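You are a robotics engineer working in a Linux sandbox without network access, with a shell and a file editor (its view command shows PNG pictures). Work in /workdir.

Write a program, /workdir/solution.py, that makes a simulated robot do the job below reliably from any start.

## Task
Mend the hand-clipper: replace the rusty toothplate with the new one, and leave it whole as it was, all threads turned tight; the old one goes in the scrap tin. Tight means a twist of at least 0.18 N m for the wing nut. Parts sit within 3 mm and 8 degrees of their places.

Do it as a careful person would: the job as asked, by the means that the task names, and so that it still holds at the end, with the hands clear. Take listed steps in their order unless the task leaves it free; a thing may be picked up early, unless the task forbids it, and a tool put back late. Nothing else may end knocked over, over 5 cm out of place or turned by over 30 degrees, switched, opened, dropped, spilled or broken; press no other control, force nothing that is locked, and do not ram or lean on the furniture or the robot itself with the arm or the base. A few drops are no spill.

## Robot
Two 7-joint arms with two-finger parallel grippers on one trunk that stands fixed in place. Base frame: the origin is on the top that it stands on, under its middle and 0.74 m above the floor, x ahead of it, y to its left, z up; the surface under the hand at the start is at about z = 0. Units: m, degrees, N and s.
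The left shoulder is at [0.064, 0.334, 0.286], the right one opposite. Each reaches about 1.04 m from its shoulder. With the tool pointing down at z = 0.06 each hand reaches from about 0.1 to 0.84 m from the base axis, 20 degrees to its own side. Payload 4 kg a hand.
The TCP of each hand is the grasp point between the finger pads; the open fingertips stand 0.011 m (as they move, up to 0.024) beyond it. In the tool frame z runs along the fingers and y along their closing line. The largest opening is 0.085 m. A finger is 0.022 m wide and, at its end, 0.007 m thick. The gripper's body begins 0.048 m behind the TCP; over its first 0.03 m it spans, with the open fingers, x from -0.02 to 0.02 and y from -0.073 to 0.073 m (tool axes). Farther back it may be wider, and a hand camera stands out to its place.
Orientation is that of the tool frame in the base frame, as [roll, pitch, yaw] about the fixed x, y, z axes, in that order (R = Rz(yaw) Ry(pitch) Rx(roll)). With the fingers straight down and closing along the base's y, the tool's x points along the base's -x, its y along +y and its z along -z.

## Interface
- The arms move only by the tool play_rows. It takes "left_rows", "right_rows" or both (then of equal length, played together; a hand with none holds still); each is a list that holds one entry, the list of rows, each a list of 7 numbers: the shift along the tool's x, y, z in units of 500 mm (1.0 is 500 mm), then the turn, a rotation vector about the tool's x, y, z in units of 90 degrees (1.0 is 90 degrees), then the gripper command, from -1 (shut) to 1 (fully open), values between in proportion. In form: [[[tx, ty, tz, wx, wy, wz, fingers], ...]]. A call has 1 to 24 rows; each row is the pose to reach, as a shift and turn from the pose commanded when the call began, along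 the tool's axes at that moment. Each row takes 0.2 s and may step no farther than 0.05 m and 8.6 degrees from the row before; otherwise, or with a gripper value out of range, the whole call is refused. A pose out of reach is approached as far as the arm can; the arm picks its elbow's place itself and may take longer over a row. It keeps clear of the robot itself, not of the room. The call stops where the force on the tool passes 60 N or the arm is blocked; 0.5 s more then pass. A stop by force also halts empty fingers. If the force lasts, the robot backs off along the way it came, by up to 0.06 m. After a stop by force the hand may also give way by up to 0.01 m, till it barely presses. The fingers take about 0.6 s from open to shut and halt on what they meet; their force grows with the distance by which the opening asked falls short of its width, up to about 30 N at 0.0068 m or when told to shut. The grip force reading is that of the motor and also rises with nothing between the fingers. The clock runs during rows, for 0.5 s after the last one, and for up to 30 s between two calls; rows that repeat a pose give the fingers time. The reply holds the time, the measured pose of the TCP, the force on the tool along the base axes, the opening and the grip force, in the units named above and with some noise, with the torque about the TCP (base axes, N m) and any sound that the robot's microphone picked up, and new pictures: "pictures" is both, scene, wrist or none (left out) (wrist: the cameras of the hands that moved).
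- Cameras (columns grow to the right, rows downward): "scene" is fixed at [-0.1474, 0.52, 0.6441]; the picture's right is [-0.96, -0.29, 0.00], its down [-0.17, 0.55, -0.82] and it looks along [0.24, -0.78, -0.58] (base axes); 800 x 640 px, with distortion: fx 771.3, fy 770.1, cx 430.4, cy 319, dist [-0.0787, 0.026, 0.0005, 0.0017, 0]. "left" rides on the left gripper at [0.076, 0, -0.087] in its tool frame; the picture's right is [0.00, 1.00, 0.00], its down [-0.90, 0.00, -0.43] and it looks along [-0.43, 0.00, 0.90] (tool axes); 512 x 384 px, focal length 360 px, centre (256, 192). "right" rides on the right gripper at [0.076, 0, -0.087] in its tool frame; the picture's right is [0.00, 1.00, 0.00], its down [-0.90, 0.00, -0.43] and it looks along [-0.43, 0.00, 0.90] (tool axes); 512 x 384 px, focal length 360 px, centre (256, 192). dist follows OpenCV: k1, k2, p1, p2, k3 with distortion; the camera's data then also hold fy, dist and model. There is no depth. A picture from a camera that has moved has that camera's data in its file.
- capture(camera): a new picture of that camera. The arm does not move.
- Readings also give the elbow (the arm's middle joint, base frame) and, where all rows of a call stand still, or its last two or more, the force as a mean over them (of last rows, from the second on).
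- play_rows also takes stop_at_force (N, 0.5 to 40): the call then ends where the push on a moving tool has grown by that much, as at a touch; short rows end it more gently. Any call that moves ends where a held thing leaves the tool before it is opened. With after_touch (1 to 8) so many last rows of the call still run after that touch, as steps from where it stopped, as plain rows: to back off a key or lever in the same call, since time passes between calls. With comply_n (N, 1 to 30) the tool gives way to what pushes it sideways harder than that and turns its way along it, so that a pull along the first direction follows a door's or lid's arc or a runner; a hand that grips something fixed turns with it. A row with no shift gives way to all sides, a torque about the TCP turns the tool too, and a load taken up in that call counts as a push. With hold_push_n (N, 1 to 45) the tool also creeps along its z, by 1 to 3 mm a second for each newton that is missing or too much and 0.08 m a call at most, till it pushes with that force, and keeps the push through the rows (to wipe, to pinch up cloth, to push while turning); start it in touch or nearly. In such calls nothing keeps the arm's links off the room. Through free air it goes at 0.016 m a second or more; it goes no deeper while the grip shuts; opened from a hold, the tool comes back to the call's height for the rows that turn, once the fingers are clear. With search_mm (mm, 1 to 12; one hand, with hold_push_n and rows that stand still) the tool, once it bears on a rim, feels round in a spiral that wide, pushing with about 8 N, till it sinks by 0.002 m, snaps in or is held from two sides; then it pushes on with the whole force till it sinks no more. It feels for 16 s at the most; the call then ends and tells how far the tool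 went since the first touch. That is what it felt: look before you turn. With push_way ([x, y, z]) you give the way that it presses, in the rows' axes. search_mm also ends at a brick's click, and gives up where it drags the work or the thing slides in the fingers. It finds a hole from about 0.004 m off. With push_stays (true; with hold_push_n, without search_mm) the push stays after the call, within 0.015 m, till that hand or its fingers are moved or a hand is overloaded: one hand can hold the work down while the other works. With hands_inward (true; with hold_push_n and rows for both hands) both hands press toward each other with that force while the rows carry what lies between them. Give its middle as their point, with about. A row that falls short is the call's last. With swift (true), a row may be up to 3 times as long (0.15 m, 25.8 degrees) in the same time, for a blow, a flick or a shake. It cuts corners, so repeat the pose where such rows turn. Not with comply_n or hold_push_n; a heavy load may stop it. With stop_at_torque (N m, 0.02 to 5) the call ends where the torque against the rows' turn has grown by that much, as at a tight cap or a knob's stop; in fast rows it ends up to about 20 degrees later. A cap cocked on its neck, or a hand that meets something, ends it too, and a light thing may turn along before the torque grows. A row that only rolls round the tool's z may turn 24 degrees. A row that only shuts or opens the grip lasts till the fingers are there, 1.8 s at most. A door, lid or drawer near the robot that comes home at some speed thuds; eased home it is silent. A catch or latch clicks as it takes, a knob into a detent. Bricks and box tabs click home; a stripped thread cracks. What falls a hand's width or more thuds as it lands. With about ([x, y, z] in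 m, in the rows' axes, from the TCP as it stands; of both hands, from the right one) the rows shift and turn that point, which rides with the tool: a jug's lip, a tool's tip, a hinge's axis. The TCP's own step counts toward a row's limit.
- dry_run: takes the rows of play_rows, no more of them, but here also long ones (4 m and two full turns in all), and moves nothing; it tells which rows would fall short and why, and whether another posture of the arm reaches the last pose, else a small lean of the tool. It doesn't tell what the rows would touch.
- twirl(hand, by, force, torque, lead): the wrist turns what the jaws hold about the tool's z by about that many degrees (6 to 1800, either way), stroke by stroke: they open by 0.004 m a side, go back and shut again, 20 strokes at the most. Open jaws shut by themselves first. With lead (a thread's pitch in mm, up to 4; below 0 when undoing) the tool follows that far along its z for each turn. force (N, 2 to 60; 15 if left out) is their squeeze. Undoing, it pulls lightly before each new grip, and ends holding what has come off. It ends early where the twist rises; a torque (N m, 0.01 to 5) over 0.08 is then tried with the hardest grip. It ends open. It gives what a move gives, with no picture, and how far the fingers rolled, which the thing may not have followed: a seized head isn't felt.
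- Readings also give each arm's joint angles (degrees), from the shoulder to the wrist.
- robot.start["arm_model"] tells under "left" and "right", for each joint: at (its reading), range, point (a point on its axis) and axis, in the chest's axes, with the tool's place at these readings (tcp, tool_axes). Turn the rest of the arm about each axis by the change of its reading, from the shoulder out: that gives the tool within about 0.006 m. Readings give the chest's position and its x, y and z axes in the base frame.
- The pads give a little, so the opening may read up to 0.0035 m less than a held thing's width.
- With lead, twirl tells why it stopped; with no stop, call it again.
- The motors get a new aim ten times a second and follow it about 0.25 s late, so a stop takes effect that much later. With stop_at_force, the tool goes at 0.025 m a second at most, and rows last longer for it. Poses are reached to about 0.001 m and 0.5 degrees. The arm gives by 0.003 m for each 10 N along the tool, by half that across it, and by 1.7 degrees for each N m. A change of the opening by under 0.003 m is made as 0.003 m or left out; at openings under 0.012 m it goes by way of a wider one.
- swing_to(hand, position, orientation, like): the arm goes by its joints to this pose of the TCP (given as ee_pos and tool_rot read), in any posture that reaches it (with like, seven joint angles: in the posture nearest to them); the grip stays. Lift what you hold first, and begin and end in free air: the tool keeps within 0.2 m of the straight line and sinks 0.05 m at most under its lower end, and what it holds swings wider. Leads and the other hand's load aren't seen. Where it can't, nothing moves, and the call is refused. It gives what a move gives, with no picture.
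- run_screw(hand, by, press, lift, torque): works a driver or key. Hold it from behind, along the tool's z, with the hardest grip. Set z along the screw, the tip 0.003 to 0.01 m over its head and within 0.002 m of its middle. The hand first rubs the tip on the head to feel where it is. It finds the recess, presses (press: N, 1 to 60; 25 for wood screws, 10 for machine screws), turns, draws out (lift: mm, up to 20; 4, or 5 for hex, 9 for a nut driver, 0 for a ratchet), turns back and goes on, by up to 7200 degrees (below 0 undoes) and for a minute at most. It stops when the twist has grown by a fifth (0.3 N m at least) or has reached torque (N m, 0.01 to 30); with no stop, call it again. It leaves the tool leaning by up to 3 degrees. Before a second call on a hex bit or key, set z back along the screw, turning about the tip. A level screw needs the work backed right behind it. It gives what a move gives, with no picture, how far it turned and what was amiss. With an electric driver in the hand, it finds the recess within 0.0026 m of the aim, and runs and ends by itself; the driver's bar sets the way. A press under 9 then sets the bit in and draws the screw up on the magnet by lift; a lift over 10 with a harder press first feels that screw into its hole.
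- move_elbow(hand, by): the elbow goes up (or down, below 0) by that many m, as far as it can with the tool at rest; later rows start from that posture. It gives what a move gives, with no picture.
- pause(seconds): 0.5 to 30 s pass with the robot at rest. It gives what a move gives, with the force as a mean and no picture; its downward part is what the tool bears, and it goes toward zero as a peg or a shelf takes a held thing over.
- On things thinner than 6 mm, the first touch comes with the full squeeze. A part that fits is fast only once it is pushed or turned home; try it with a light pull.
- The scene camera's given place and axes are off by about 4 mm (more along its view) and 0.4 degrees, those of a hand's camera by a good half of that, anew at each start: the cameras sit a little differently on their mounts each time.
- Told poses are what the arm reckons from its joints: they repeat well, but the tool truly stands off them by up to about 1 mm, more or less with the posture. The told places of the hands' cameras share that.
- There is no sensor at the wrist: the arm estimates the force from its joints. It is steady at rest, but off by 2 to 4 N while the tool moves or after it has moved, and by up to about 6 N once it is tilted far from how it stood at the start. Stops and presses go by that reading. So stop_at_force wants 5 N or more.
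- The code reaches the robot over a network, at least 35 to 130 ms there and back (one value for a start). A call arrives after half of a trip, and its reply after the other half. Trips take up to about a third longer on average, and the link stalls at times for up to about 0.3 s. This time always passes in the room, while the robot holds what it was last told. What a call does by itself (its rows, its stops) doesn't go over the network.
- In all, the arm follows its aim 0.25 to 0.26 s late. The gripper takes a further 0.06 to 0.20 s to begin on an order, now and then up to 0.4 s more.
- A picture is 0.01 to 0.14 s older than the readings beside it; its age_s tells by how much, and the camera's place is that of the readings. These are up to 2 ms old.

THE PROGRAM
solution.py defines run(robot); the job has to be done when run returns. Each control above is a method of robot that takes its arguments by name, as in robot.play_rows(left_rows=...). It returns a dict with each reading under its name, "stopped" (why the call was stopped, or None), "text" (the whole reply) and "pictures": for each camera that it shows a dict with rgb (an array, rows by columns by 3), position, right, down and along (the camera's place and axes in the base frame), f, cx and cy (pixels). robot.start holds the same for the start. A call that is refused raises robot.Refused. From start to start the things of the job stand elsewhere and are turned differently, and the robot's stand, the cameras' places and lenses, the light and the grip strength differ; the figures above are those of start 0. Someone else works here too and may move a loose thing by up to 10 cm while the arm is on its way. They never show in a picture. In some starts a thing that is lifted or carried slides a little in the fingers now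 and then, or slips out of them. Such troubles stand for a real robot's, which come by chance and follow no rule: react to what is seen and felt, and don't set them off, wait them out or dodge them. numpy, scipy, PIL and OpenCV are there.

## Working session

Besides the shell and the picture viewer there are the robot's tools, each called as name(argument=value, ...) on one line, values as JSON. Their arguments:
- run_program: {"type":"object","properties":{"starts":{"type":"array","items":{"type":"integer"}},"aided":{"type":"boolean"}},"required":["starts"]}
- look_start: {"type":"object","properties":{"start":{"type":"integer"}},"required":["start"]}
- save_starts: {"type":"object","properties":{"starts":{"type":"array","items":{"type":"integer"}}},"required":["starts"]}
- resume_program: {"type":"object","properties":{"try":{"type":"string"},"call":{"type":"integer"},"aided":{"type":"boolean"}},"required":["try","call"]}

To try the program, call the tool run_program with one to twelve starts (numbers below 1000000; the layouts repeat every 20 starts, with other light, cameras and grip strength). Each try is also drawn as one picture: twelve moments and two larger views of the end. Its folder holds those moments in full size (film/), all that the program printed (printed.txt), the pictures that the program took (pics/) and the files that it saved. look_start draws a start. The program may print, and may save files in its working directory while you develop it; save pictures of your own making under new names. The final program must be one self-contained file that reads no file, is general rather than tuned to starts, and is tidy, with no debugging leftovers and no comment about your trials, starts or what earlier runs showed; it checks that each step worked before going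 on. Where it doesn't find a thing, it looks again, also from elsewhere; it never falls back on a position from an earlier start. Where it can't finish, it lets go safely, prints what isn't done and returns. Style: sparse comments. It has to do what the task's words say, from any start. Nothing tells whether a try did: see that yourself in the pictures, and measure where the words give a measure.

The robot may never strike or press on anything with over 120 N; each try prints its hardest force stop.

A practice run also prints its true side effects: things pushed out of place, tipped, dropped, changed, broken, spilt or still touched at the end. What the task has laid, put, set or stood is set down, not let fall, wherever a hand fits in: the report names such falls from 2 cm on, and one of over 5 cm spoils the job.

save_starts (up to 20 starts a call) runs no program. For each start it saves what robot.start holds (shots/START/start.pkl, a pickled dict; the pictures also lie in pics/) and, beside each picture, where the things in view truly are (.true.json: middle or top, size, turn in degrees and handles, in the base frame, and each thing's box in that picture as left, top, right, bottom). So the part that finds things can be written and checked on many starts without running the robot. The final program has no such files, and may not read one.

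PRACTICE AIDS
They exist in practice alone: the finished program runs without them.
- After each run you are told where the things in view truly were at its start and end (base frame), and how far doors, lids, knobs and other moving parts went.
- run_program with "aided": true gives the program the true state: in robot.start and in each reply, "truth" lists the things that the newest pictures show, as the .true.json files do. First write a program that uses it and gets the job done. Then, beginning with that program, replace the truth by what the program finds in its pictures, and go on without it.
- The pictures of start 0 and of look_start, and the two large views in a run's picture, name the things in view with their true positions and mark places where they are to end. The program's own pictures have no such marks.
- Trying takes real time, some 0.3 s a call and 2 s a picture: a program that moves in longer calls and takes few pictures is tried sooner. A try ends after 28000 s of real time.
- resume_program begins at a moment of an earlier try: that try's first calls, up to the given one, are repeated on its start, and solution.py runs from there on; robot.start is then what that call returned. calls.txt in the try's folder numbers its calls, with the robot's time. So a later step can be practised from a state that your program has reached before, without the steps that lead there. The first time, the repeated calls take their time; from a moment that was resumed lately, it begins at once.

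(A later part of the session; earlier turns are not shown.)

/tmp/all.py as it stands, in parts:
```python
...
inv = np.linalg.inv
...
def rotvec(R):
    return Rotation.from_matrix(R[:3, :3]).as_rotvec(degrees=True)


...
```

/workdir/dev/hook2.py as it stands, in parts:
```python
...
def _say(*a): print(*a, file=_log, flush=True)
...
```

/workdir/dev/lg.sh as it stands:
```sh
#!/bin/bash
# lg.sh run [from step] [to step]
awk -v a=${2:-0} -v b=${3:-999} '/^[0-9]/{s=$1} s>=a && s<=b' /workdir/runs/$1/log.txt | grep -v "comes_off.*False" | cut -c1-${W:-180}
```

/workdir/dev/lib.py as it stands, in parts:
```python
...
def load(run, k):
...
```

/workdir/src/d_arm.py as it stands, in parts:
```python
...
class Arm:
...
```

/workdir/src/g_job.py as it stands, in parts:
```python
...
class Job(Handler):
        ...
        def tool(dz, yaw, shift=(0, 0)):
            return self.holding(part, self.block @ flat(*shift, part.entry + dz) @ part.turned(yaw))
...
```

View /tmp/m1.png

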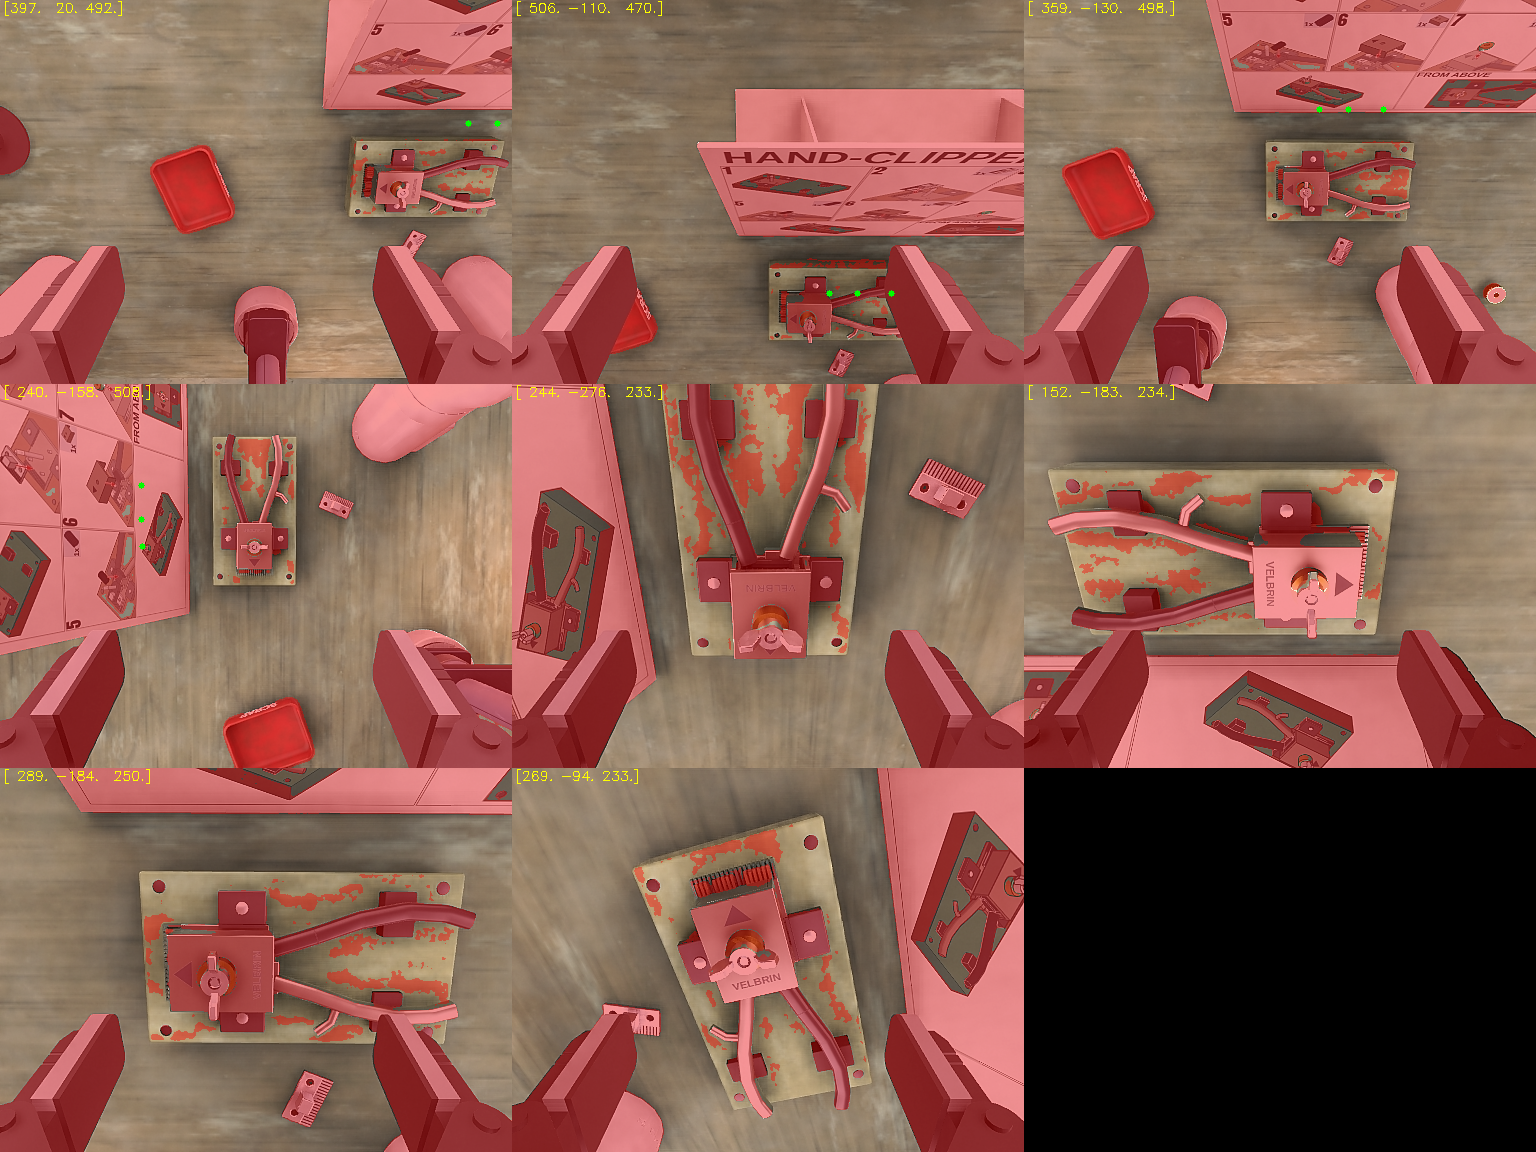

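```bash
cd /workdir && sed -n 320,345p runs/032_start57/calls.txt | cut -c1-400; cat dev/hook2.py | head -120
```

```text
320 492.4 s play_rows
321 492.6 s capture
322 493.8 s play_rows
323 494.7 s move_elbow
324 495.8 s play_rows
325 497.3 s play_rows
326 498.3 s play_rows
327 498.4 s capture
328 499.5 s play_rows
329 499.6 s capture
330 500.6 s play_rows
331 501.6 s play_rows
332 502.6 s play_rows
333 503.6 s play_rows
334 504.7 s play_rows
335 506.7 s play_rows
336 507.9 s play_rows
337 509.4 s play_rows
338 510.4 s play_rows
339 511.4 s play_rows
340 512.4 s play_rows
341 513.2 s play_rows
342 514.5 s play_rows
343 514.6 s capture
344 515.5 s move_elbow
345 516.9 s play_rows


import time as _time, traceback as _tb
_job = [None]
def _state():
    j = _job[0]
    if j is None: return None
    return dict(block=j.block, tin=j.tin, parts={p.name: (p.place, 'arm' if p.carrier is j.arm else p.carrier and p.carrier.name, p.fitted) for p in j.parts},
                flags={p.name: (p.faulty, p.lost) for p in j.parts}, more={p.name: dict(astray=p.astray, slid=p.slid, failures=p.failures, searches=p.searches) for p in j.parts}, pinch={p.name: ([p.usual] + p.others).index(p.pinch) for p in j.parts}, straight=j.straight, tight=j.tight, scrapped=j.scrapped)
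def _p(T): return 'None' if T is None else '(%.1f %.1f %.1f y%.1f t%.1f)' % (*T[:3, 3], yaw_of(T), angle(T[:3, 2], UP))
_log = open('log.txt', 'w')
def _say(*a): print(*a, file=_log, flush=True)
_fit = fit; _fits = []
def fit(shape, T, pictures, *a, **k):
    R = _fit(shape, T, pictures, *a, **k); _fits.append(R); del _fits[:-40]
    if _sys._getframe(1).f_code.co_name == 'sight': _say('      block', '%.2f' % R[1], (R[0] - T)[:2, 3], '%.2f' % (yaw_of(R[0]) - yaw_of(T)))
    return R
_regard = Job.regard
def _regard1(self, part, picture):
    T = part.place; del _fits[:]; r = _regard(self, part, picture); best = max(_fits[1:], key=lambda f: f[1]); D = inv(self.arm.tool)
    tip = apply(inv(T), apply(self.arm.tool, (0, 0, 20)))
    tr = [t for t in (_last[0] or []) if t['name'].endswith(part.name)]
    _say('      regard #%d' % _count[0], part.name, 'still %.2f slid %.2f' % (_fits[0][1], best[1]), 'd', apply(D @ best[0], tip) - (0, 0, 20), rotvec(D @ best[0] @ inv(T) @ self.arm.tool), 'SLID' if not np.allclose(T, part.place) else '',
         *(['true-est', np.round(np.array(tr[0]['centre']) * 1000 - part.middle, 1), 'tilt', tr[0]['tilt']] if tr else []))
    return r
Job.regard = _regard1
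def _trace(cls, name):
    real = getattr(cls, name)
    def f(self, *a, **k):
        del _fits[:]; r = real(self, *a, **k)
        part = a[0] if a and isinstance(a[0], Part) else None
        if name == 'choose_grip' and norm(lean(r)) < 1: return r
        _say('   t%.0f' % self.arm.reply['t'], name, '#%d' % _count[0], part.name + ' ' + _p(part.place) if part else '', 'w%.1f' % self.arm.width, _p(r) if isinstance(r, np.ndarray) else '%.2f' % r if isinstance(r, float) else r, 'dz %.2f aim %.1f' % (self.arm.tool[2, 3] - self.arm.aim[2, 3], self.arm.aim[2, 3]) if name == 'comes_off' else '', 'score %.2f' % max(f[1] for f in _fits) if name in ('spot', 'pick') and _fits else '', *(['fitted', part.fitted, 'astray', part.astray] if name == 'recover' else ['pinch', part.pinch.width, 'lean', lean(r)] if name == 'choose_grip' else []))
        return r
    setattr(cls, name, f)
for _n in 'spot search pick parking set_down recover comes_off check_tin find_tin press choose_grip'.split(): _trace(Job, _n)
_discern = Job.discern
def _discern1(self, part, target, reach, pictures):
    t0 = _time.process_time(); T, score = _discern(self, part, target, reach, pictures)
    tr = [t for t in (_last[0] or []) if t['name'].endswith(part.name)]
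    _say('      discern #%d' % _count[0], part.name, target, reach, 'score %.2f' % score, 'cpu %.0f' % (_time.process_time() - t0), *([] if T is None else [apply(T, part.shape.middle), 'yaw %.0f tilt %.0f' % (yaw_of(T), tilt_of(T))]), *[(t['centre'], t['yaw'], t['tilt'], t['foot_top_z']) for t in tr])
    _pickle.dump(dict(name=part.name, target=target, reach=reach, count=_count[0], state=_state(), T=T, score=score), open('discern%03d.dc' % _count[0], 'wb'))
    return T, score
Job.discern = _discern1
_played0 = Arm.play
def _played1(self, poses, openings=None, **o):
    r = _played0(self, poses, openings, **o)
    if r or (o and o.get('stop_at_force') not in (15, 7)  and _sys._getframe(2).f_code.co_name != 'approach'): _say('      play', o, r, 'at', self.tool[:3, 3], 'goal', poses[-1][:3, 3], 'F', self.force, 'tq', self.torque, 'q7', self.joints[6], [l[:100] for l in self.reply['text'].split('\n') if 'sound' in l or 'heard' in l])
    return r
Arm.play = _played1
_calls = [0]
class _Counted:
    def __init__(self, robot):
        self.r = robot; self.start = robot.start if 'left_ee_pos' in robot.start and not RESUME else dict(robot.pause(seconds=0.5), pictures={s: dict(position=[0, 0, 0], right=[1, 0, 0], down=[0, 1, 0], along=[0, 0, 1]) for s in ('left', 'right')})
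    def __getattr__(self, n):
        v = getattr(self.r, n)
        if n in ('start', 'Refused'): return v
        def f(*a, **k):
            _calls[0] += 1; return v(*a, **k)
        return f
def _save(job, k):
    s = dict(_state(), free=np.packbits(job.bench.free), known=job.bench.known, wood=job.bench.wood, mount=job.arm.mount, lens=job.arm.lens, aim=job.arm.aim, opening=job.arm.opening, call=_calls[0], step=k, count=_count[0])
    _pickle.dump(s, open(f'state{k:02d}.sv', 'wb'))
def _load(job, s):
    job.block, job.tin, job.arm.mount = s['block'], s['tin'], s['mount']
    b = job.bench = Bench.__new__(Bench); b.wood, b.known = s['wood'], s['known']; b.free = np.unpackbits(s['free']).reshape(30, *b.SIZE) > 0; b.level()
    b.centres = np.dstack([*np.indices(b.SIZE) * b.CELL + b.CORNER[:, None, None], np.zeros(b.SIZE)])
    by = {p.name: p for p in job.parts}; by['arm'] = job.arm
    for p in job.parts:
        place, c, p.fitted = s['parts'][p.name]
        if place is not None: p.set(place, by.get(c))
    for p in job.parts:
        p.faulty, p.lost = s['flags'][p.name]
        if 'more' in s: p.__dict__.update(s['more'][p.name]); p.pinch = ([p.usual] + p.others)[s['pinch'][p.name]]
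    job.straight, job.tight, job.scrapped, job.surveyed, job.arm.lens = s['straight'], s['tight'], s['scrapped'], True, s['lens']
    job.arm.aim, job.arm.opening = s['aim'], s['opening']; _calls[0] = s['call'] + 1; _count[0] = s['count']
RESUME = None
_k = [0]; _t0 = [0]
class _Stop(Exception): pass
_next = Job.next_step
def _next1(job):
    if job.surveyed: _save(job, _k[0])
    if _k[0] == 1: _say('   block', _p(job.block), 'mount', job.arm.mount[:3, 3], rotvec(job.arm.mount))
    if _k[0] == globals().get('STOP'): raise _Stop()
    s = _next(job); _say(_k[0], s and s[0], '| call', _calls[0], 't %.0f' % job.arm.reply['t'], 'cpu %.0f' % _time.process_time()); _k[0] += 1
    return s
Job.next_step = _next1
_mend = Job.mend; _troubles = [0]
def _mend1(job, trouble):
    _say('   TROUBLE', repr(trouble), 'call', _calls[0], 'at', _p(job.arm.tool), (_tb.format_tb(trouble.__traceback__) or [''])[-1].split('\n')[0][-30:])
    held = job.cargo(); _mend(job, trouble); _troubles[0] += 1
    if isinstance(trouble, Slipped):
        job.arm.picture()
        _say('   truth', [(t['name'], t.get('centre'), t['yaw'], t.get('tilt'), t.get('foot_top_z')) for t in _last[0] or [] if any(t['name'].endswith(p.name) for p in held)])
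    if _troubles[0] >= globals().get('MAXT', 6) or 'not to be seen' in str(trouble): raise _Stop()
Job.mend = _mend1
_askew = Arm.askew
def _askew1(self):
    r = _askew(self); _, roll, elbow, _ = posture(self.tool); d = norm(self.elbow - elbow), wrap(self.joints[6] - roll)
    if r or d[0] > 60 or abs(d[1]) > 25: _say('      askew', r, 'elbow off %.0f roll off %.0f' % d, self.joints, _p(self.tool))
    return r
Arm.askew = _askew1
_shut = Job.shut
def _shut1(self, part):
    if not self.arm.opening and abs(self.arm.width - part.pinch.width + 0.7) > 3: _say('      ODD WIDTH before shut', self.arm.width)
    return _shut(self, part)
Job.shut = _shut1
_twist = Arm.twist
def _twist1(self):
    r = _twist(self); _say('      twist %.2f' % r, 'h %.0f' % heading(self.tool), 'z %.1f' % self.tool[2, 3], 'w %.1f' % self.width); return r
Arm.twist = _twist1
def run(robot):
    job = _job[0] = Job(_Counted(robot))
    if RESUME:
        import base64, zlib
        s = _pickle.loads(zlib.decompress(base64.b64decode(RESUME))); _load(job, s); _k[0] = s['step']
    try:
        job.work(); print('steps', _k[0])
    except _Stop:
        print('stopped at', _k[0])
```

```bash
cd /workdir && ls runs/032_start57 | grep -v "\.pk\|\.sv"; cat runs/032_start57/printed.txt | head -20; python - <<'E'
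import pickle
print(pickle.load(open('/workdir/runs/032_start57/state20.sv','rb'))['call'])
E
cat dev/hook.py; grep -h "press" runs/03*/log.txt | awk '{print $5}' | sort -n | awk '{a[NR]=$1} END{for(i=1;i<=NR;i++) printf "%s ", a[i]}'
```

```text
calls.txt
film
film.png
log.txt
pics
printed.txt
solution.py
    short [ 240.1 -166.1  102.7] t 623.6 ["left hand out of reach, approached as far as the arm can: row 3 (row 3: the arm would meet the robot's body; short by 0.0 m and 5.0 degrees)"]
tighten the wing nut: the fingers do not get round the wing nut
    short [ 240.3 -165.1  112.1] t 625.8 ["left hand out of reach, approached as far as the arm can: row 3 (row 3: the arm would meet the robot's body; short by 0.004 m and 0.0 degrees)"]
    short [ 240.5 -165.   111.9] t 627.5 ["left hand out of reach, approached as far as the arm can: row 1 (row 1: the arm would meet the robot's body; short by 0.029 m and 0.0 degrees)"]
    short [ 239.9 -165.8  102.7] t 671.3 ["left hand out of reach, approached as far as the arm can: row 3 (row 3: the arm would meet the robot's body; short by 0.0 m and 6.0 degrees)"]
tighten the wing nut: the fingers do not get round the wing nut
    short [ 240.3 -165.8  142.6] t 676.1 ["left hand out of reach, approached as far as the arm can: row 1 (row 1: the arm would meet the robot's body; short by 0.024 m and 0.0 degrees)"]
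    short [ 239.6 -164.7  102.5] t 723.2 ["left hand out of reach, approached as far as the arm can: row 3 (row 3: the arm would meet the robot's body; short by 0.0 m and 5.0 degrees)"]
tighten the wing nut: the fingers do not get round the wing nut
    short [ 239.8 -164.8  105.2] t 725.3 ["left hand out of reach, approached as far as the arm can: row 2 (row 2: the arm would meet the robot's body; short by 0.007 m and 0.0 degrees)"]
    short [ 239.7 -164.7  105.1] t 727.0 ["left hand out of reach, approached as far as the arm can: row 1 (row 1: the arm would meet the robot's body; short by 0.032 m and 0.0 degrees)"]
    short [ 240.7 -165.3  102.4] t 771.9 ["left hand out of reach, approached as far as the arm can: row 3 (row 3: the arm would meet the robot's body; short by 0.0 m and 8.0 degrees)"]
tighten the wing nut: the fingers do not get round the wing nut
    short [ 240.9 -164.1  361.9] t 781.1 ['left hand out of reach, approached as far as the arm can: row 2 (row 2: joint 6, 7 at its end (1 is at the shoulder); short by 0.005 m and 0.0 degrees)']
    short [ 240.2 -165.4  102.8] t 828.7 ["left hand out of reach, approached as far as the arm can: row 3 (row 3: the arm would meet the robot's body; short by 0.0 m and 4.0 degrees)"]
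tighten the wing nut: the fingers do not get round the wing nut
    short [ 240.2 -165.   104.4] t 830.8 ["left hand out of reach, approached as far as the arm can: row 2 (row 2: the arm would meet the robot's body; short by 0.007 m and 0.0 degrees)"]
    short [ 240.2 -165.   104.3] t 832.5 ["left hand out of reach, approached as far as the arm can: row 1 (row 1: the arm would meet the robot's body; short by 0.032 m and 0.0 degrees)"]
    short [ 240.1 -164.9  101.3] t 877.4 ["left hand out of reach, approached as far as the arm can: row 3 (row 3: the arm would meet the robot's body; short by 0.0 m and 5.0 degrees)"]
tighten the wing nut: the fingers do not get round the wing nut
322


import pickle as _pickle, sys as _sys
np.set_printoptions(precision=2, suppress=True, linewidth=200)
_count = [0]; _last = [None]
_picture = Arm.picture
def _logged(self):
    real, got = self.robot, {}
    class Tap:
        def capture(_, **k):
            got.update(real.capture(**k)); return got
    self.robot = Tap(); p = _picture(self); self.robot = real; _count[0] += 1; _last[0] = got.get('truth')
    who = _sys._getframe(1).f_code.co_name + '-' + _sys._getframe(2).f_code.co_name
    p.name = f'{_count[0]:03d}_{who}'
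    d = dict(got['pictures'][self.side]); d['rgb'] = cv2.imencode('.png', d['rgb'])[1]
    _pickle.dump(dict(pic=d, tool=self.tool, width=self.width, mount=self.mount, truth=got.get('truth'), t=self.reply['t'], state=_state()), open(p.name.replace('<', '').replace('>', '') + '.pk', 'wb'))
    return p
_state = lambda: None
Arm.picture = _logged
_play = Arm.play
def _played(self, poses, openings=None, **o):
    try: r = _play(self, poses, openings, **o)
    except Slipped:
        print('   SLIP at', self.tool[:3, 3], 't', self.reply['t']); raise
    if r in ('short', 'blocked'): print('   ', r, self.tool[:3, 3], 't', self.reply['t'], [l[:170] for l in self.reply['text'].split('\n') if 'reach' in l or 'stopped' in l][:1])
    return r
Arm.play = _played
-4.48 -4.48 -1.15 -0.95 -0.77 -0.76 -0.75 -0.74 -0.66 -0.64 -0.64 -0.62 -0.61 -0.59 -0.59 -0.54 -0.52 -0.52 -0.51 -0.51 -0.49 -0.48 -0.48 -0.47 -0.47 -0.46 -0.44 -0.44 -0.43 -0.40 -0.39 -0.37 -0.37 -0.32 -0.32 -0.28 -0.28 -0.26 -0.26 -0.25 -0.24 -0.24 -0.24 -0.24 -0.24 -0.22 -0.22 -0.22 -0.22 -0.22 -0.19 -0.19 -0.17 -0.16 -0.15 -0.14 -0.14 -0.14 -0.12 -0.12 -0.12 -0.12 -0.11 -0.08 -0.08 -0.08 -0.08 -0.08 -0.07 -0.06 -0.06 -0.02 -0.02 -0.01 0.01 0.04 0.04 0.06 0.11 0.12 0.12 0.12 0.15 0.15 0.16 0.16 0.16 0.17 0.19 0.19 0.19 0.27 0.29 0.29 0.33 0.33 0.36 0.39 0.42 0.42 0.42 0.46 0.49 0.52 0.99 1.49 8.95 
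```

```bash
cd /workdir && cat > /tmp/x.py <<'E'

_pl2 = Arm.play
def _pl3(self, poses, openings=None, **o):
    r = _pl2(self, poses, openings, **o)
    _say('        *', _sys._getframe(2).f_code.co_name, r, 'at', self.tool[:3, 3], 'goal', poses[-1][:3, 3], 'rot', rotvec(inv(poses[-1]) @ self.tool), 'F', self.force, 'tq', self.torque, 'w %.1f' % self.width, self.joints, 'elbow', self.elbow)
    return r
Arm.play = _pl3
E
STOP=21 dev/build.sh runs/032_start57/state20.sv /tmp/x.py
```

```text
resume at call 322
```

resume_program(try="032_start57", call=322, aided=true)

```text
start 57: the program ran to its end; ended at 516 s after 22 calls; force stops 0; side effects: none; picture: runs/033_start57/film.png
truly, at the start (base frame, m): new toothplate middle [0.127, -0.225, 0.007], turned 157.0 degrees; thumb handle middle [0.222, -0.229, 0.044], turned 0.0 degrees; finger lever middle [0.253, -0.224, 0.047], turned 0.0 degrees; head cover middle [0.24, -0.166, 0.051], turned 0.0 degrees; brass washer middle [0.24, -0.165, 0.066], turned 0.0 degrees; wing nut middle [0.24, -0.165, 0.079], turned 0.0 degrees; rusty toothplate middle [0.24, -0.143, 0.042], turned 0.0 degrees; scrap tin top [0.22, 0.104, 0.004], turned 20.0 degrees; clipper leaflet middle [0.429, -0.283, 0.133], turned -90.0 degrees
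truly, at the end (base frame, m): new toothplate middle [0.24, -0.143, 0.042], turned 0.0 degrees; thumb handle middle [0.223, -0.23, 0.043], turned 0.0 degrees; finger lever middle [0.253, -0.224, 0.047], turned 0.0 degrees; head cover middle [0.241, -0.166, 0.051], turned 0.0 degrees; brass washer middle [0.14, -0.152, 0.004], turned 0.0 degrees; wing nut middle [0.236, -0.057, 0.01], turned 84.0 degrees; rusty toothplate middle [0.22, 0.103, 0.011], turned 0.0 degrees; scrap tin top [0.22, 0.104, 0.004], turned 20.0 degrees; clipper leaflet middle [0.429, -0.283, 0.133], turned -90.0 degrees; scrap tin middle [0.22, 0.104, 0.012], turned 20.0 degrees; brass thumb nut middle [0.06, -0.465, 0.007], turned -89.0 degrees
stopped at 21
```

```bash
cd /workdir && W=330 dev/lg.sh 033_start57
```

```text
20 put on the head cover | call 323 t 495 cpu 1
        * go None at [175.9 -44.3 120.7] goal [176.13 -43.13 119.58] rot [ 0.    0.2  -0.31] F [ 0.6 -0.6  0.4] tq [ 0.29  0.23 -0.08] w 43.2 [  87.4   26.4   20.1  112.9  -12.8   43.1 -150.1] elbow [ 74.1 141.  661.9]
        * go None at [ 240.8 -167.   119.6] goal [ 240.4  -166.26  119.58] rot [ 0.06  0.31 -0.29] F [ 2.1 -0.6  0.5] tq [ 0.13  0.6  -0.23] w 43.2 [  80.7   41.    18.3   84.4  -13.9   57.5 -149.5] elbow [110.9  57.2 602. ]
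        * go None at [ 240.9 -166.7  106. ] goal [ 240.4  -166.26  105.58] rot [ 0.06  0.21 -0.29] F [ 1.7 -0.9 -0.5] tq [ 0.15  0.36 -0.03] w 43.2 [  80.5   42.    18.    85.3  -14.3   55.6 -149.2] elbow [111.9  52.  596.9]
      block 0.71 [-0.14  0.33] -0.03
      regard #54 head cover still 0.50 slid 0.74 d [-0.35 -0.03  1.61] [ 0.12 -0.22 -0.03] SLID true-est [0.4 1.  1.1] tilt 0
        * go None at [ 240.4 -165.7   96.7] goal [ 240.24 -165.68   96.19] rot [ 0.18  0.09 -0.36] F [ 1.2 -0.3  0.4] tq [ 0.07  0.19 -0.03] w 43.2 [  80.5   42.7   17.8   86.   -14.5   54.3 -148.9] elbow [113.   47.9 593.9]
      block 0.68 [0.14 0.1 ] -0.03
      regard #55 head cover still 0.72 slid 0.72 d [ 0.01 -0.01 -0.01] [ 0.04  0.04 -0.04]  true-est [-0.3  1.   0.2] tilt 0
        * go None at [ 240.4 -165.8   96.9] goal [ 240.38 -165.58   96.19] rot [ 0.18  0.09 -0.39] F [ 1.2 -0.2  0.3] tq [ 0.09  0.19 -0.03] w 43.2 [  80.5   42.6   17.9   86.   -14.6   54.3 -149. ] elbow [113.   47.9 593.9]
        * settle None at [ 240.3 -165.9   96.6] goal [ 240.38 -165.58   96.19] rot [-0.22  0.39  0.11] F [ 1.2 -0.4  0.1] tq [ 0.14  0.27 -0.02] w 43.2 [  80.8   42.8   18.    85.8  -14.1   54.4 -149. ] elbow [111.1  47.1 593. ]
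        * settle None at [ 240.8 -165.4   96.1] goal [ 240.38 -165.58   96.19] rot [ 0.28 -0.01  0.11] F [ 0.7 -1.   0.2] tq [ 0.18  0.23 -0.06] w 43.2 [  80.3   42.7   17.7   86.1  -14.5   54.1 -148.4] elbow [114.1  47.9 594.1]
        * settle None at [ 240.4 -165.2   96. ] goal [ 240.38 -165.58   96.19] rot [-0.32 -0.01 -0.29] F [ 0.  -1.2  0.2] tq [ 0.29  0.08 -0.03] w 43.2 [  80.9   42.6   18.1   86.5  -14.3   53.6 -149.2] elbow [111.   47.9 593.9]
        * settle None at [ 240.7 -165.5   96.7] goal [ 240.38 -165.58   96.19] rot [-0.12 -0.01 -0.19] F [ 0.5 -1.1  0.8] tq [ 0.25  0.19 -0.03] w 42.9 [  80.7   42.5   18.    86.3  -14.3   53.8 -149. ] elbow [111.8  48.9 593.9]
      play {'stop_at_force': 11} None at [ 240.5 -165.7   86.2] goal [ 240.38 -165.58   86.19] F [ 0.1 -1.9  1.1] tq [0.4  0.11 0.08] q7 -148.8 []
        * entries None at [ 240.5 -165.7   86.2] goal [ 240.38 -165.58   86.19] rot [-0.12 -0.01 -0.19] F [ 0.1 -1.9  1.1] tq [0.4  0.11 0.08] w 42.9 [  80.6   43.5   17.8   86.8  -14.7   52.5 -148.8] elbow [112.9  44.1 590. ]
      play {'stop_at_force': 8} None at [ 240.7 -165.9   75.9] goal [ 240.38 -165.58   75.89] F [ 1.5 -1.8  0.9] tq [ 0.57  0.39 -0.09] q7 -148.5 []
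        * put_on None at [ 240.7 -165.9   75.9] goal [ 240.38 -165.58   75.89] rot [-0.12 -0.01 -0.19] F [ 1.5 -1.8  0.9] tq [ 0.57  0.39 -0.09] w 42.9 [  80.5   44.4   17.5   87.2  -15.    51.2 -148.5] elbow [114.1  39.2 584.9]
      play {'stop_at_force': 5} None at [ 240.7 -165.8   72.1] goal [ 240.38 -165.58   70.89] F [ 1.9 -1.1  4.7] tq [ 0.43  0.42 -0.03] q7 -148.4 []
        * press None at [ 240.7 -165.8   72.1] goal [ 240.38 -165.58   70.89] rot [-0.12 -0.01 -0.19] F [ 1.9 -1.1  4.7] tq [ 0.43  0.42 -0.03] w 42.9 [  80.4   44.7   17.4   87.4  -15.2   50.7 -148.4] elbow [115.1  38.  584. ]
   t511 press #55  w42.9 -0.79  
        * press None at [ 240.7 -165.8   72.1] goal [ 240.38 -165.08   72.1 ] rot [-0.12 -0.01 -0.19] F [ 2.2 -1.7  2.9] tq [ 0.41  0.43 -0.01] w 42.9 [  80.4   44.7   17.5   87.3  -15.1   50.7 -148.4] elbow [114.9  38.  582.8]
      play {'stop_at_force': 5} None at [ 240.7 -165.8   72.1] goal [ 240.38 -165.08   70.89] F [ 1.9 -1.1  4.8] tq [ 0.41  0.44 -0.04] q7 -148.4 []
        * press None at [ 240.7 -165.8   72.1] goal [ 240.38 -165.08   70.89] rot [-0.12 -0.01 -0.19] F [ 1.9 -1.1  4.8] tq [ 0.41  0.44 -0.04] w 42.9 [  80.4   44.7   17.4   87.4  -15.2   50.7 -148.4] elbow [115.   38.1 583.8]
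   t513 press #55  w42.9 -0.79  
        * let_go None at [ 240.8 -165.5   70.7] goal [ 240.38 -165.08   70.89] rot [-0.12 -0.01  0.31] F [ 0.8 -0.8  2.2] tq [0.2  0.26 0.02] w 57.3 [  80.3   44.8   17.3   87.5  -15.1   50.5 -148. ] elbow [115.9  36.9 583.1]
        * go None at [ 240.7 -165.4  101. ] goal [ 240.38 -165.08  100.89] rot [-0.12 -0.11  0.31] F [ 0.1 -0.7  0.1] tq [ 0.24  0.17 -0.11] w 57.3 [  80.8   42.1   18.1   86.2  -14.3   54.3 -148.5] elbow [111.   50.9 597.1]
        * put_on None at [ 240.3 -165.4  120.9] goal [ 240.38 -165.08  120.89] rot [-0.12 -0.11  0.31] F [0.8 0.3 0.3] tq [0.06 0.13 0.05] w 85.2 [  81.1   40.5   18.6   85.1  -13.7   57.  -149. ] elbow [108.1  59.1 604.1]
   t516 spot #56 head cover (240.8 -165.2 -0.0 y-0.1 t0.0) w85.2 True  score 0.76
```

```bash
cd /workdir && cat src/b_vision.py; cat /tmp/ed.py
```

```text
def finger_reach(width):
    """How far the fingertips stand beyond the TCP."""
    return np.sqrt(57.15 ** 2 - (width / 2 - 5.5) ** 2) - 32.5


def hand_solids(width):
    h, tip = width / 2, finger_reach(width)
    pad = box(-11, 11, h, h + 7.5, tip - 38, tip)
    finger = np.array([(x, h + y, tip + z) for x in (-13.5, 13.5) for y, z in ((6, -18), (12, -19), (32, -50), (24, -58), (2, -46))])
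    link = np.array([(x, y, z) for x in (-19.5, 19.5) for y, z in ((h + 1, tip - 40), (h + 12, tip - 40), (6, -68), (20, -74))])
    strut = np.array([(x, y, z) for x in (-14, 14) for y, z in ((h + 20, tip - 48), (h + 32, tip - 48), (h + 32, -75), (28, -75))])
    return [s for solid in (pad, finger, link, strut) for s in pair(solid, 1)]


HANDS = {}


def hand_shape(width):
    width = round(width)
    if width not in HANDS:
        HANDS[width] = Shape(hand_solids(width), step=5)
    return HANDS[width]


def camera_pose(data):
    axes = np.stack([data['right'], data['down'], data['along']], 1)
    return pose(np.array(data['position']) * 1000, Rotation.from_matrix(axes).as_matrix())


class Picture:
    def __init__(self, data, tool, width):
        self.told = camera_pose(data)
        self.place(np.eye(4))
        self.focal = np.array([data['f'], data.get('fy', data['f'])], float)
        self.centre = np.array([data['cx'], data['cy']], float)
        self.dist = np.array(data['dist'], float) if data.get('dist') is not None else np.zeros(5)
        self.rgb = np.asarray(data['rgb'])
        self.size = np.array(self.rgb.shape[1::-1])
        r, g, b = cv2.split(cv2.GaussianBlur(self.rgb.astype(np.float32), (0, 0), 0.7))
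        light = (r + g + b) / 3 + 20
        self.features = cv2.merge([13 * np.sqrt(light), 130 * (r - b) / light, 130 * (r + b - 2 * g) / light * 0.7])
        r, g, b = np.log([r + 8, g + 8, b + 8])
        self.tint = cv2.GaussianBlur(cv2.merge([r - b, r + b - 2 * g, (r + g + b) / 3]), (0, 0), 0.8)
        self.tool, self.width, self.cached = tool, width, None

    def place(self, mount):
        self.camera = self.told @ mount
        self.eye, self.view = self.camera[:3, 3], inv(self.camera)

    def painted(self, shade):
        """The same view, showing only this shade."""
        other = copy.copy(self)
        other.features, other.cached = cv2.GaussianBlur(np.dstack([shade] * 3) * 60, (0, 0), 0.8), None
        return other

    def project(self, points):
        local = apply(self.view, points)
        xy = local[..., :2] / np.maximum(local[..., 2:], 1)
        if self.dist.any():
            k1, k2, p1, p2, k3 = self.dist[:5]
            x, y = xy[..., 0], xy[..., 1]
            r2 = np.minimum(x * x + y * y, 1.2)
            gain = 1 + r2 * (k1 + r2 * (k2 + r2 * k3))
            xy = np.stack([x * gain + 2 * p1 * x * y + p2 * (r2 + 2 * x * x), y * gain + p1 * (r2 + 2 * y * y) + 2 * p2 * x * y], -1)
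        return xy * self.focal + self.centre

    def ground(self, pixels, z):
        """Where the rays through these pixels meet the height z."""
        K = np.array([[self.focal[0], 0, self.centre[0]], [0, self.focal[1], self.centre[1]], [0, 0, 1]])
        xy = cv2.undistortPoints(np.reshape(pixels, (-1, 1, 2)).astype(float), K, self.dist)[:, 0]
        rays = np.c_[xy, np.ones(len(xy))] @ self.camera[:3, :3].T
        return (self.eye + rays * (z - self.eye[2]) / np.minimum(rays[:, 2:], -1e-3)).reshape(*np.shape(pixels)[:-1], 3)

    def spots(self, z):
        return self.ground(np.moveaxis(np.indices(self.size[::-1])[::-1], 0, 2), z)

    def scale(self, point):
        """mm for each pixel."""
        return apply(self.view, point)[2] / self.focal[0]

    def inside(self, pixels, border=3):
        return ((pixels >= border) & (pixels < self.size - border)).all(-1)

    def sample(self, image, pixels):
        pixels = pixels.astype(np.float32)
        return cv2.remap(image, pixels[..., 0], pixels[..., 1], cv2.INTER_LINEAR, borderMode=cv2.BORDER_REPLICATE)

    def cover(self, solids, T, grow):
        """The pixels that these solids take up."""
        mask = np.zeros(self.rgb.shape[:2], np.uint8)
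        for solid in solids:
            points = apply(T, solid)
            if apply(self.view, points)[:, 2].min() > 5:
                cv2.fillConvexPoly(mask, cv2.convexHull(self.project(points).round().astype(np.int32)), 1)
        return cv2.dilate(mask, np.ones((2 * grow + 1,) * 2, np.uint8)) > 0

    def ridges(self):
        """For twelve directions, how well an edge near each pixel faces that way."""
        if self.cached is None:
            gx, gy = (cv2.Sobel(self.features, cv2.CV_32F, *d, scale=1 / 8) for d in ((1, 0), (0, 1)))
            a, b, energy = (cv2.GaussianBlur(v.sum(2), (0, 0), 0.7) for v in (gx * gx - gy * gy, 2 * gx * gy, gx * gx + gy * gy))
            facing = [np.maximum((a * np.cos(t) + b * np.sin(t)) / (energy + 30), 0) ** 3 for t in np.arange(12) * np.pi / 6]
            self.cached = np.array([cv2.dilate(f.astype(np.float32), np.ones((3, 3), np.uint8)) for f in facing])
            self.cached -= 0.6 * self.cached.mean(0)
            self.cached[:, [0, -1]] = self.cached[:, :, [0, -1]] = 0
        return self.cached

    def edges(self, shape, T, others=(), clip=True):
        """The shape's visible edge points: their indices, places, pixels and normals in the picture."""
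        index = shape.outline(apply(inv(T), self.eye))
        points = apply(T, shape.points[index])
        pixels = self.project(points)
        along = self.project(points + shape.tangents[index] @ T[:3, :3].T) - pixels
        seen = norm(along, axis=1) * norm(points - self.eye, axis=1) > 0.3 * self.focal[0]
        screens = [(s, S, -0.25) for s, S in others]
        if clip:
            seen &= self.inside(pixels)
            screens.append((hand_shape(self.width), self.tool, 1.0))
        for screen, S, margin in screens:
            S = inv(S)
            seen[seen] = ~screen.hides(apply(S, points[seen]), apply(S, self.eye), margin)
        index, normals = index[seen], unit(along[seen])[:, ::-1] * (-1, 1)
        return index, points[seen], pixels[seen] + normals * shape.bias[index, None], normals

    def rate(self, shape, T, shifts):
        """Roughly how well the shape fits the picture at each of these shifts from T."""
        _, points, _, normals = self.edges(shape, T, clip=False)
        if len(points) < 12:
            return np.zeros(len(shifts))
        some = np.linspace(0, len(points) - 1, 80).astype(int)
        way = np.round(np.arctan2(normals[some, 1], normals[some, 0]) * 12 / np.pi).astype(int) % 12
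        u = np.clip(self.project(points[some] + shifts[:, None]).round(), 0, self.size - 1).astype(int)
        return self.ridges()[way, u[..., 1], u[..., 0]].mean(1)

    def match(self, pixels, normals, reach):
        """For each edge point the offset to the likeliest edge in the picture, and that edge's quality."""
        n = int(np.ceil(2 * reach + 2)) * 2
        steps = np.arange(-n, n + 1) / 2
        line = pixels[:, None] + steps[None, :, None] * normals[:, None]
        side = np.c_[normals[:, 1], -normals[:, 0]][:, None] * 1.2
        left, mid, right = (self.sample(self.features, line + k * side) for k in (-1, 0, 1))
        profile = (left + mid + right) / 3
        across = norm(profile[:, 2:] - profile[:, :-2], axis=2)
        lengthwise = norm(left - right, axis=2)[:, 1:-1] / 2.4
        quality = across ** 2 / (across ** 2 + 2 * lengthwise ** 2 + 6.0 ** 2)
        a, b, c = across[:, :-2], across[:, 1:-1], across[:, 2:]
        merit = np.where((b >= a) & (b > c), quality[:, 1:-1] * b ** 0.3, 0) * np.exp(-0.5 * (steps[2:-2] / reach) ** 2)
        rows, k = np.arange(len(pixels)), merit.argmax(1)
        a, b, c = a[rows, k], b[rows, k], c[rows, k]
        offsets = steps[2:-2][k] + np.clip(0.25 * (a - c) / np.minimum(a - 2 * b + c, -1e-6), -0.25, 0.25)
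        return offsets, quality[:, 1:-1][rows, k] * (merit[rows, k] > 0)

    def jacobian(self, points, normals, pivot):
        """Pixels along the normals for each mm and degree that the points move about the pivot."""
        local = apply(self.view, points)
        n = normals * self.focal
        rate = (np.c_[n, -(n * local[:, :2]).sum(1) / local[:, 2]] / local[:, 2:]) @ self.view[:3, :3]
        return np.c_[rate, np.radians(np.cross(points - pivot, rate))]


def nudge(T, step, pivot):
    return pose(step[:3]) @ about(pivot, turn(step[3:])) @ T


def weigh(shape, index, offsets, quality, reach):
    return quality * shape.length[index] / (1 + (offsets / (0.6 * reach)) ** 2)


def fit(shape, T, pictures, slack, frame=None, others=(), reaches=(4, 2.5, 1.5, 1, 0.8)):
    """Move the shape till its edges lie on the pictures'. slack: how far it is expected to go along and about frame's axes."""
    frame = pose(apply(T, shape.middle)) if frame is None else frame
    pivot, axes = frame[:3, 3], np.kron(np.eye(2), frame[:3, :3])
    stiffness, moved, score = np.diag(np.maximum(slack, 1e-3) ** -2.0), np.zeros(6), 0.0
    for reach in reaches:
        H, g, found, total = stiffness.copy(), -stiffness @ moved, 0.0, 10.0
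        for picture in pictures:
            index, points, pixels, normals = picture.edges(shape, T, others)
            if len(index):
                offsets, quality = picture.match(pixels, normals, reach)
                J = picture.jacobian(points, normals, pivot) @ axes
                weights = weigh(shape, index, offsets, quality, reach)
                H += J.T @ (J * weights[:, None])
                g += J.T @ (weights * offsets)
                found += (shape.length[index] * quality * np.exp(-offsets ** 2 / 2)).sum()
                total += shape.length[index].sum()
        step = np.linalg.solve(H, g)
        T, moved, score = nudge(T, axes @ step, pivot), moved + step, found / total
    return T, score


def imprint(shape, T, picture, others):
    """A copy of the shape with the edges just as this picture shows them."""
    index, _, pixels, normals = picture.edges(shape, T, others)
    seen = copy.copy(shape)
    seen.bias, seen.length = shape.bias.copy(), 0.15 * shape.length
    if len(index):
        offsets, quality = picture.match(pixels, normals, 1)
        good = (np.abs(offsets) < 1.5) & (quality > 0.3)
        seen.bias[index[good]], seen.length[index[good]] = offsets[good], (shape.length[index] * quality)[good]
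    return seen


def sweep(shape, rest, picture, mask, keep, yaws=360, stride=2):
    """The likeliest poses of a shape that lies as in rest, with its middle on a pixel of the mask."""
    middle, guesses = apply(rest, shape.middle), []
    rest = flat(-middle[0], -middle[1]) @ rest
    pixels = np.argwhere(mask[::stride, ::stride])[:, ::-1] * stride
    if not len(pixels):
        return []
    spots = picture.ground(pixels, middle[2]) * (1, 1, 0)
    tiles = pixels // (36 * stride) @ (1, 100)
    for tile in np.unique(tiles):
        near, best = spots[tiles == tile], []
        centre = near.mean(0)
        distance = norm(picture.eye - centre)
        if distance < 900:
            for yaw in np.arange(0, yaws, np.clip(0.35 * stride * distance / shape.radius, 3, 15)):
                scores = picture.rate(shape, flat(*centre, yaw) @ rest, near - centre)
                best.append((scores.max(), flat(*near[scores.argmax()], yaw) @ rest))
        guesses += sorted(best, key=lambda g: -g[0])[:3]
    return sorted(guesses, key=lambda g: -g[0])[:keep]


def triangulate(shape, T, pictures):
    """Moves the shape along the first camera's line of sight to where the others see it best."""
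    shifts = np.outer(np.arange(-20, 21), unit(apply(T, shape.middle) - pictures[0].eye))
    return pose(shifts[sum(p.rate(shape, T, shifts) for p in pictures[1:]).argmax()]) @ T


def calibrate(shape, T, pictures, others):
    """The camera's true place on its mount, and with it that of a shape that stands on the table."""
    mount = np.eye(4)
    stiffness, moved = np.diag(np.array([3, 3, 3, 0.5, 0.5, 0.5, 20, 20, 5]) ** -2.0), np.zeros(9)
    for reach in (8, 6, 4, 4, 3, 2, 2, 1.5, 1, 1, 0.8, 0.8):
        H, g = stiffness.copy(), -stiffness @ moved
        for picture in pictures:
            picture.place(mount)
            index, points, pixels, normals = picture.edges(shape, T, [(other, T) for other in others])
            if len(index):
                offsets, quality = picture.match(pixels, normals, reach)
                J = np.c_[-picture.jacobian(points, normals, picture.eye) @ np.kron(np.eye(2), picture.camera[:3, :3]),
                          picture.jacobian(points, normals, T[:3, 3])[:, [0, 1, 5]]]
                weights = weigh(shape, index, offsets, quality, reach) / 20
                H += J.T @ (J * weights[:, None])
                g += J.T @ (weights * offsets)
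        step = np.linalg.solve(H, g)
        mount, moved = mount @ pose(step[:3], turn(step[3:6])), moved + step
        T = nudge(T, np.array([*step[6:8], 0, 0, 0, step[8]]), T[:3, 3])
    for picture in pictures:
        picture.place(mount)
    return mount, T
def sub(f, a, b, n=1):
    s = open(f).read(); assert s.count(a) >= 1, (f, a[:60]); assert n != 1 or s.count(a) == 1, (f, a[:60], s.count(a))
    open(f, 'w').write(s.replace(a, b))
def cut(f, a, b, new):
    s = open(f).read(); assert s.count(a) == 1, (f, a, s.count(a)); i = s.index(a); j = s.index(b, i + 1) if b else len(s)
    open(f, 'w').write(s[:i] + new + s[j:])
A, B, C, D, E_, F1, F2, F3, F4, G = ['/workdir/src/' + x for x in ('a_geometry.py', 'b_vision.py', 'c_models.py', 'd_arm.py', 'e_bench.py', 'f1_parts.py', 'f2_move.py', 'f3_find.py', 'f4_hand.py', 'g_job.py')]
```

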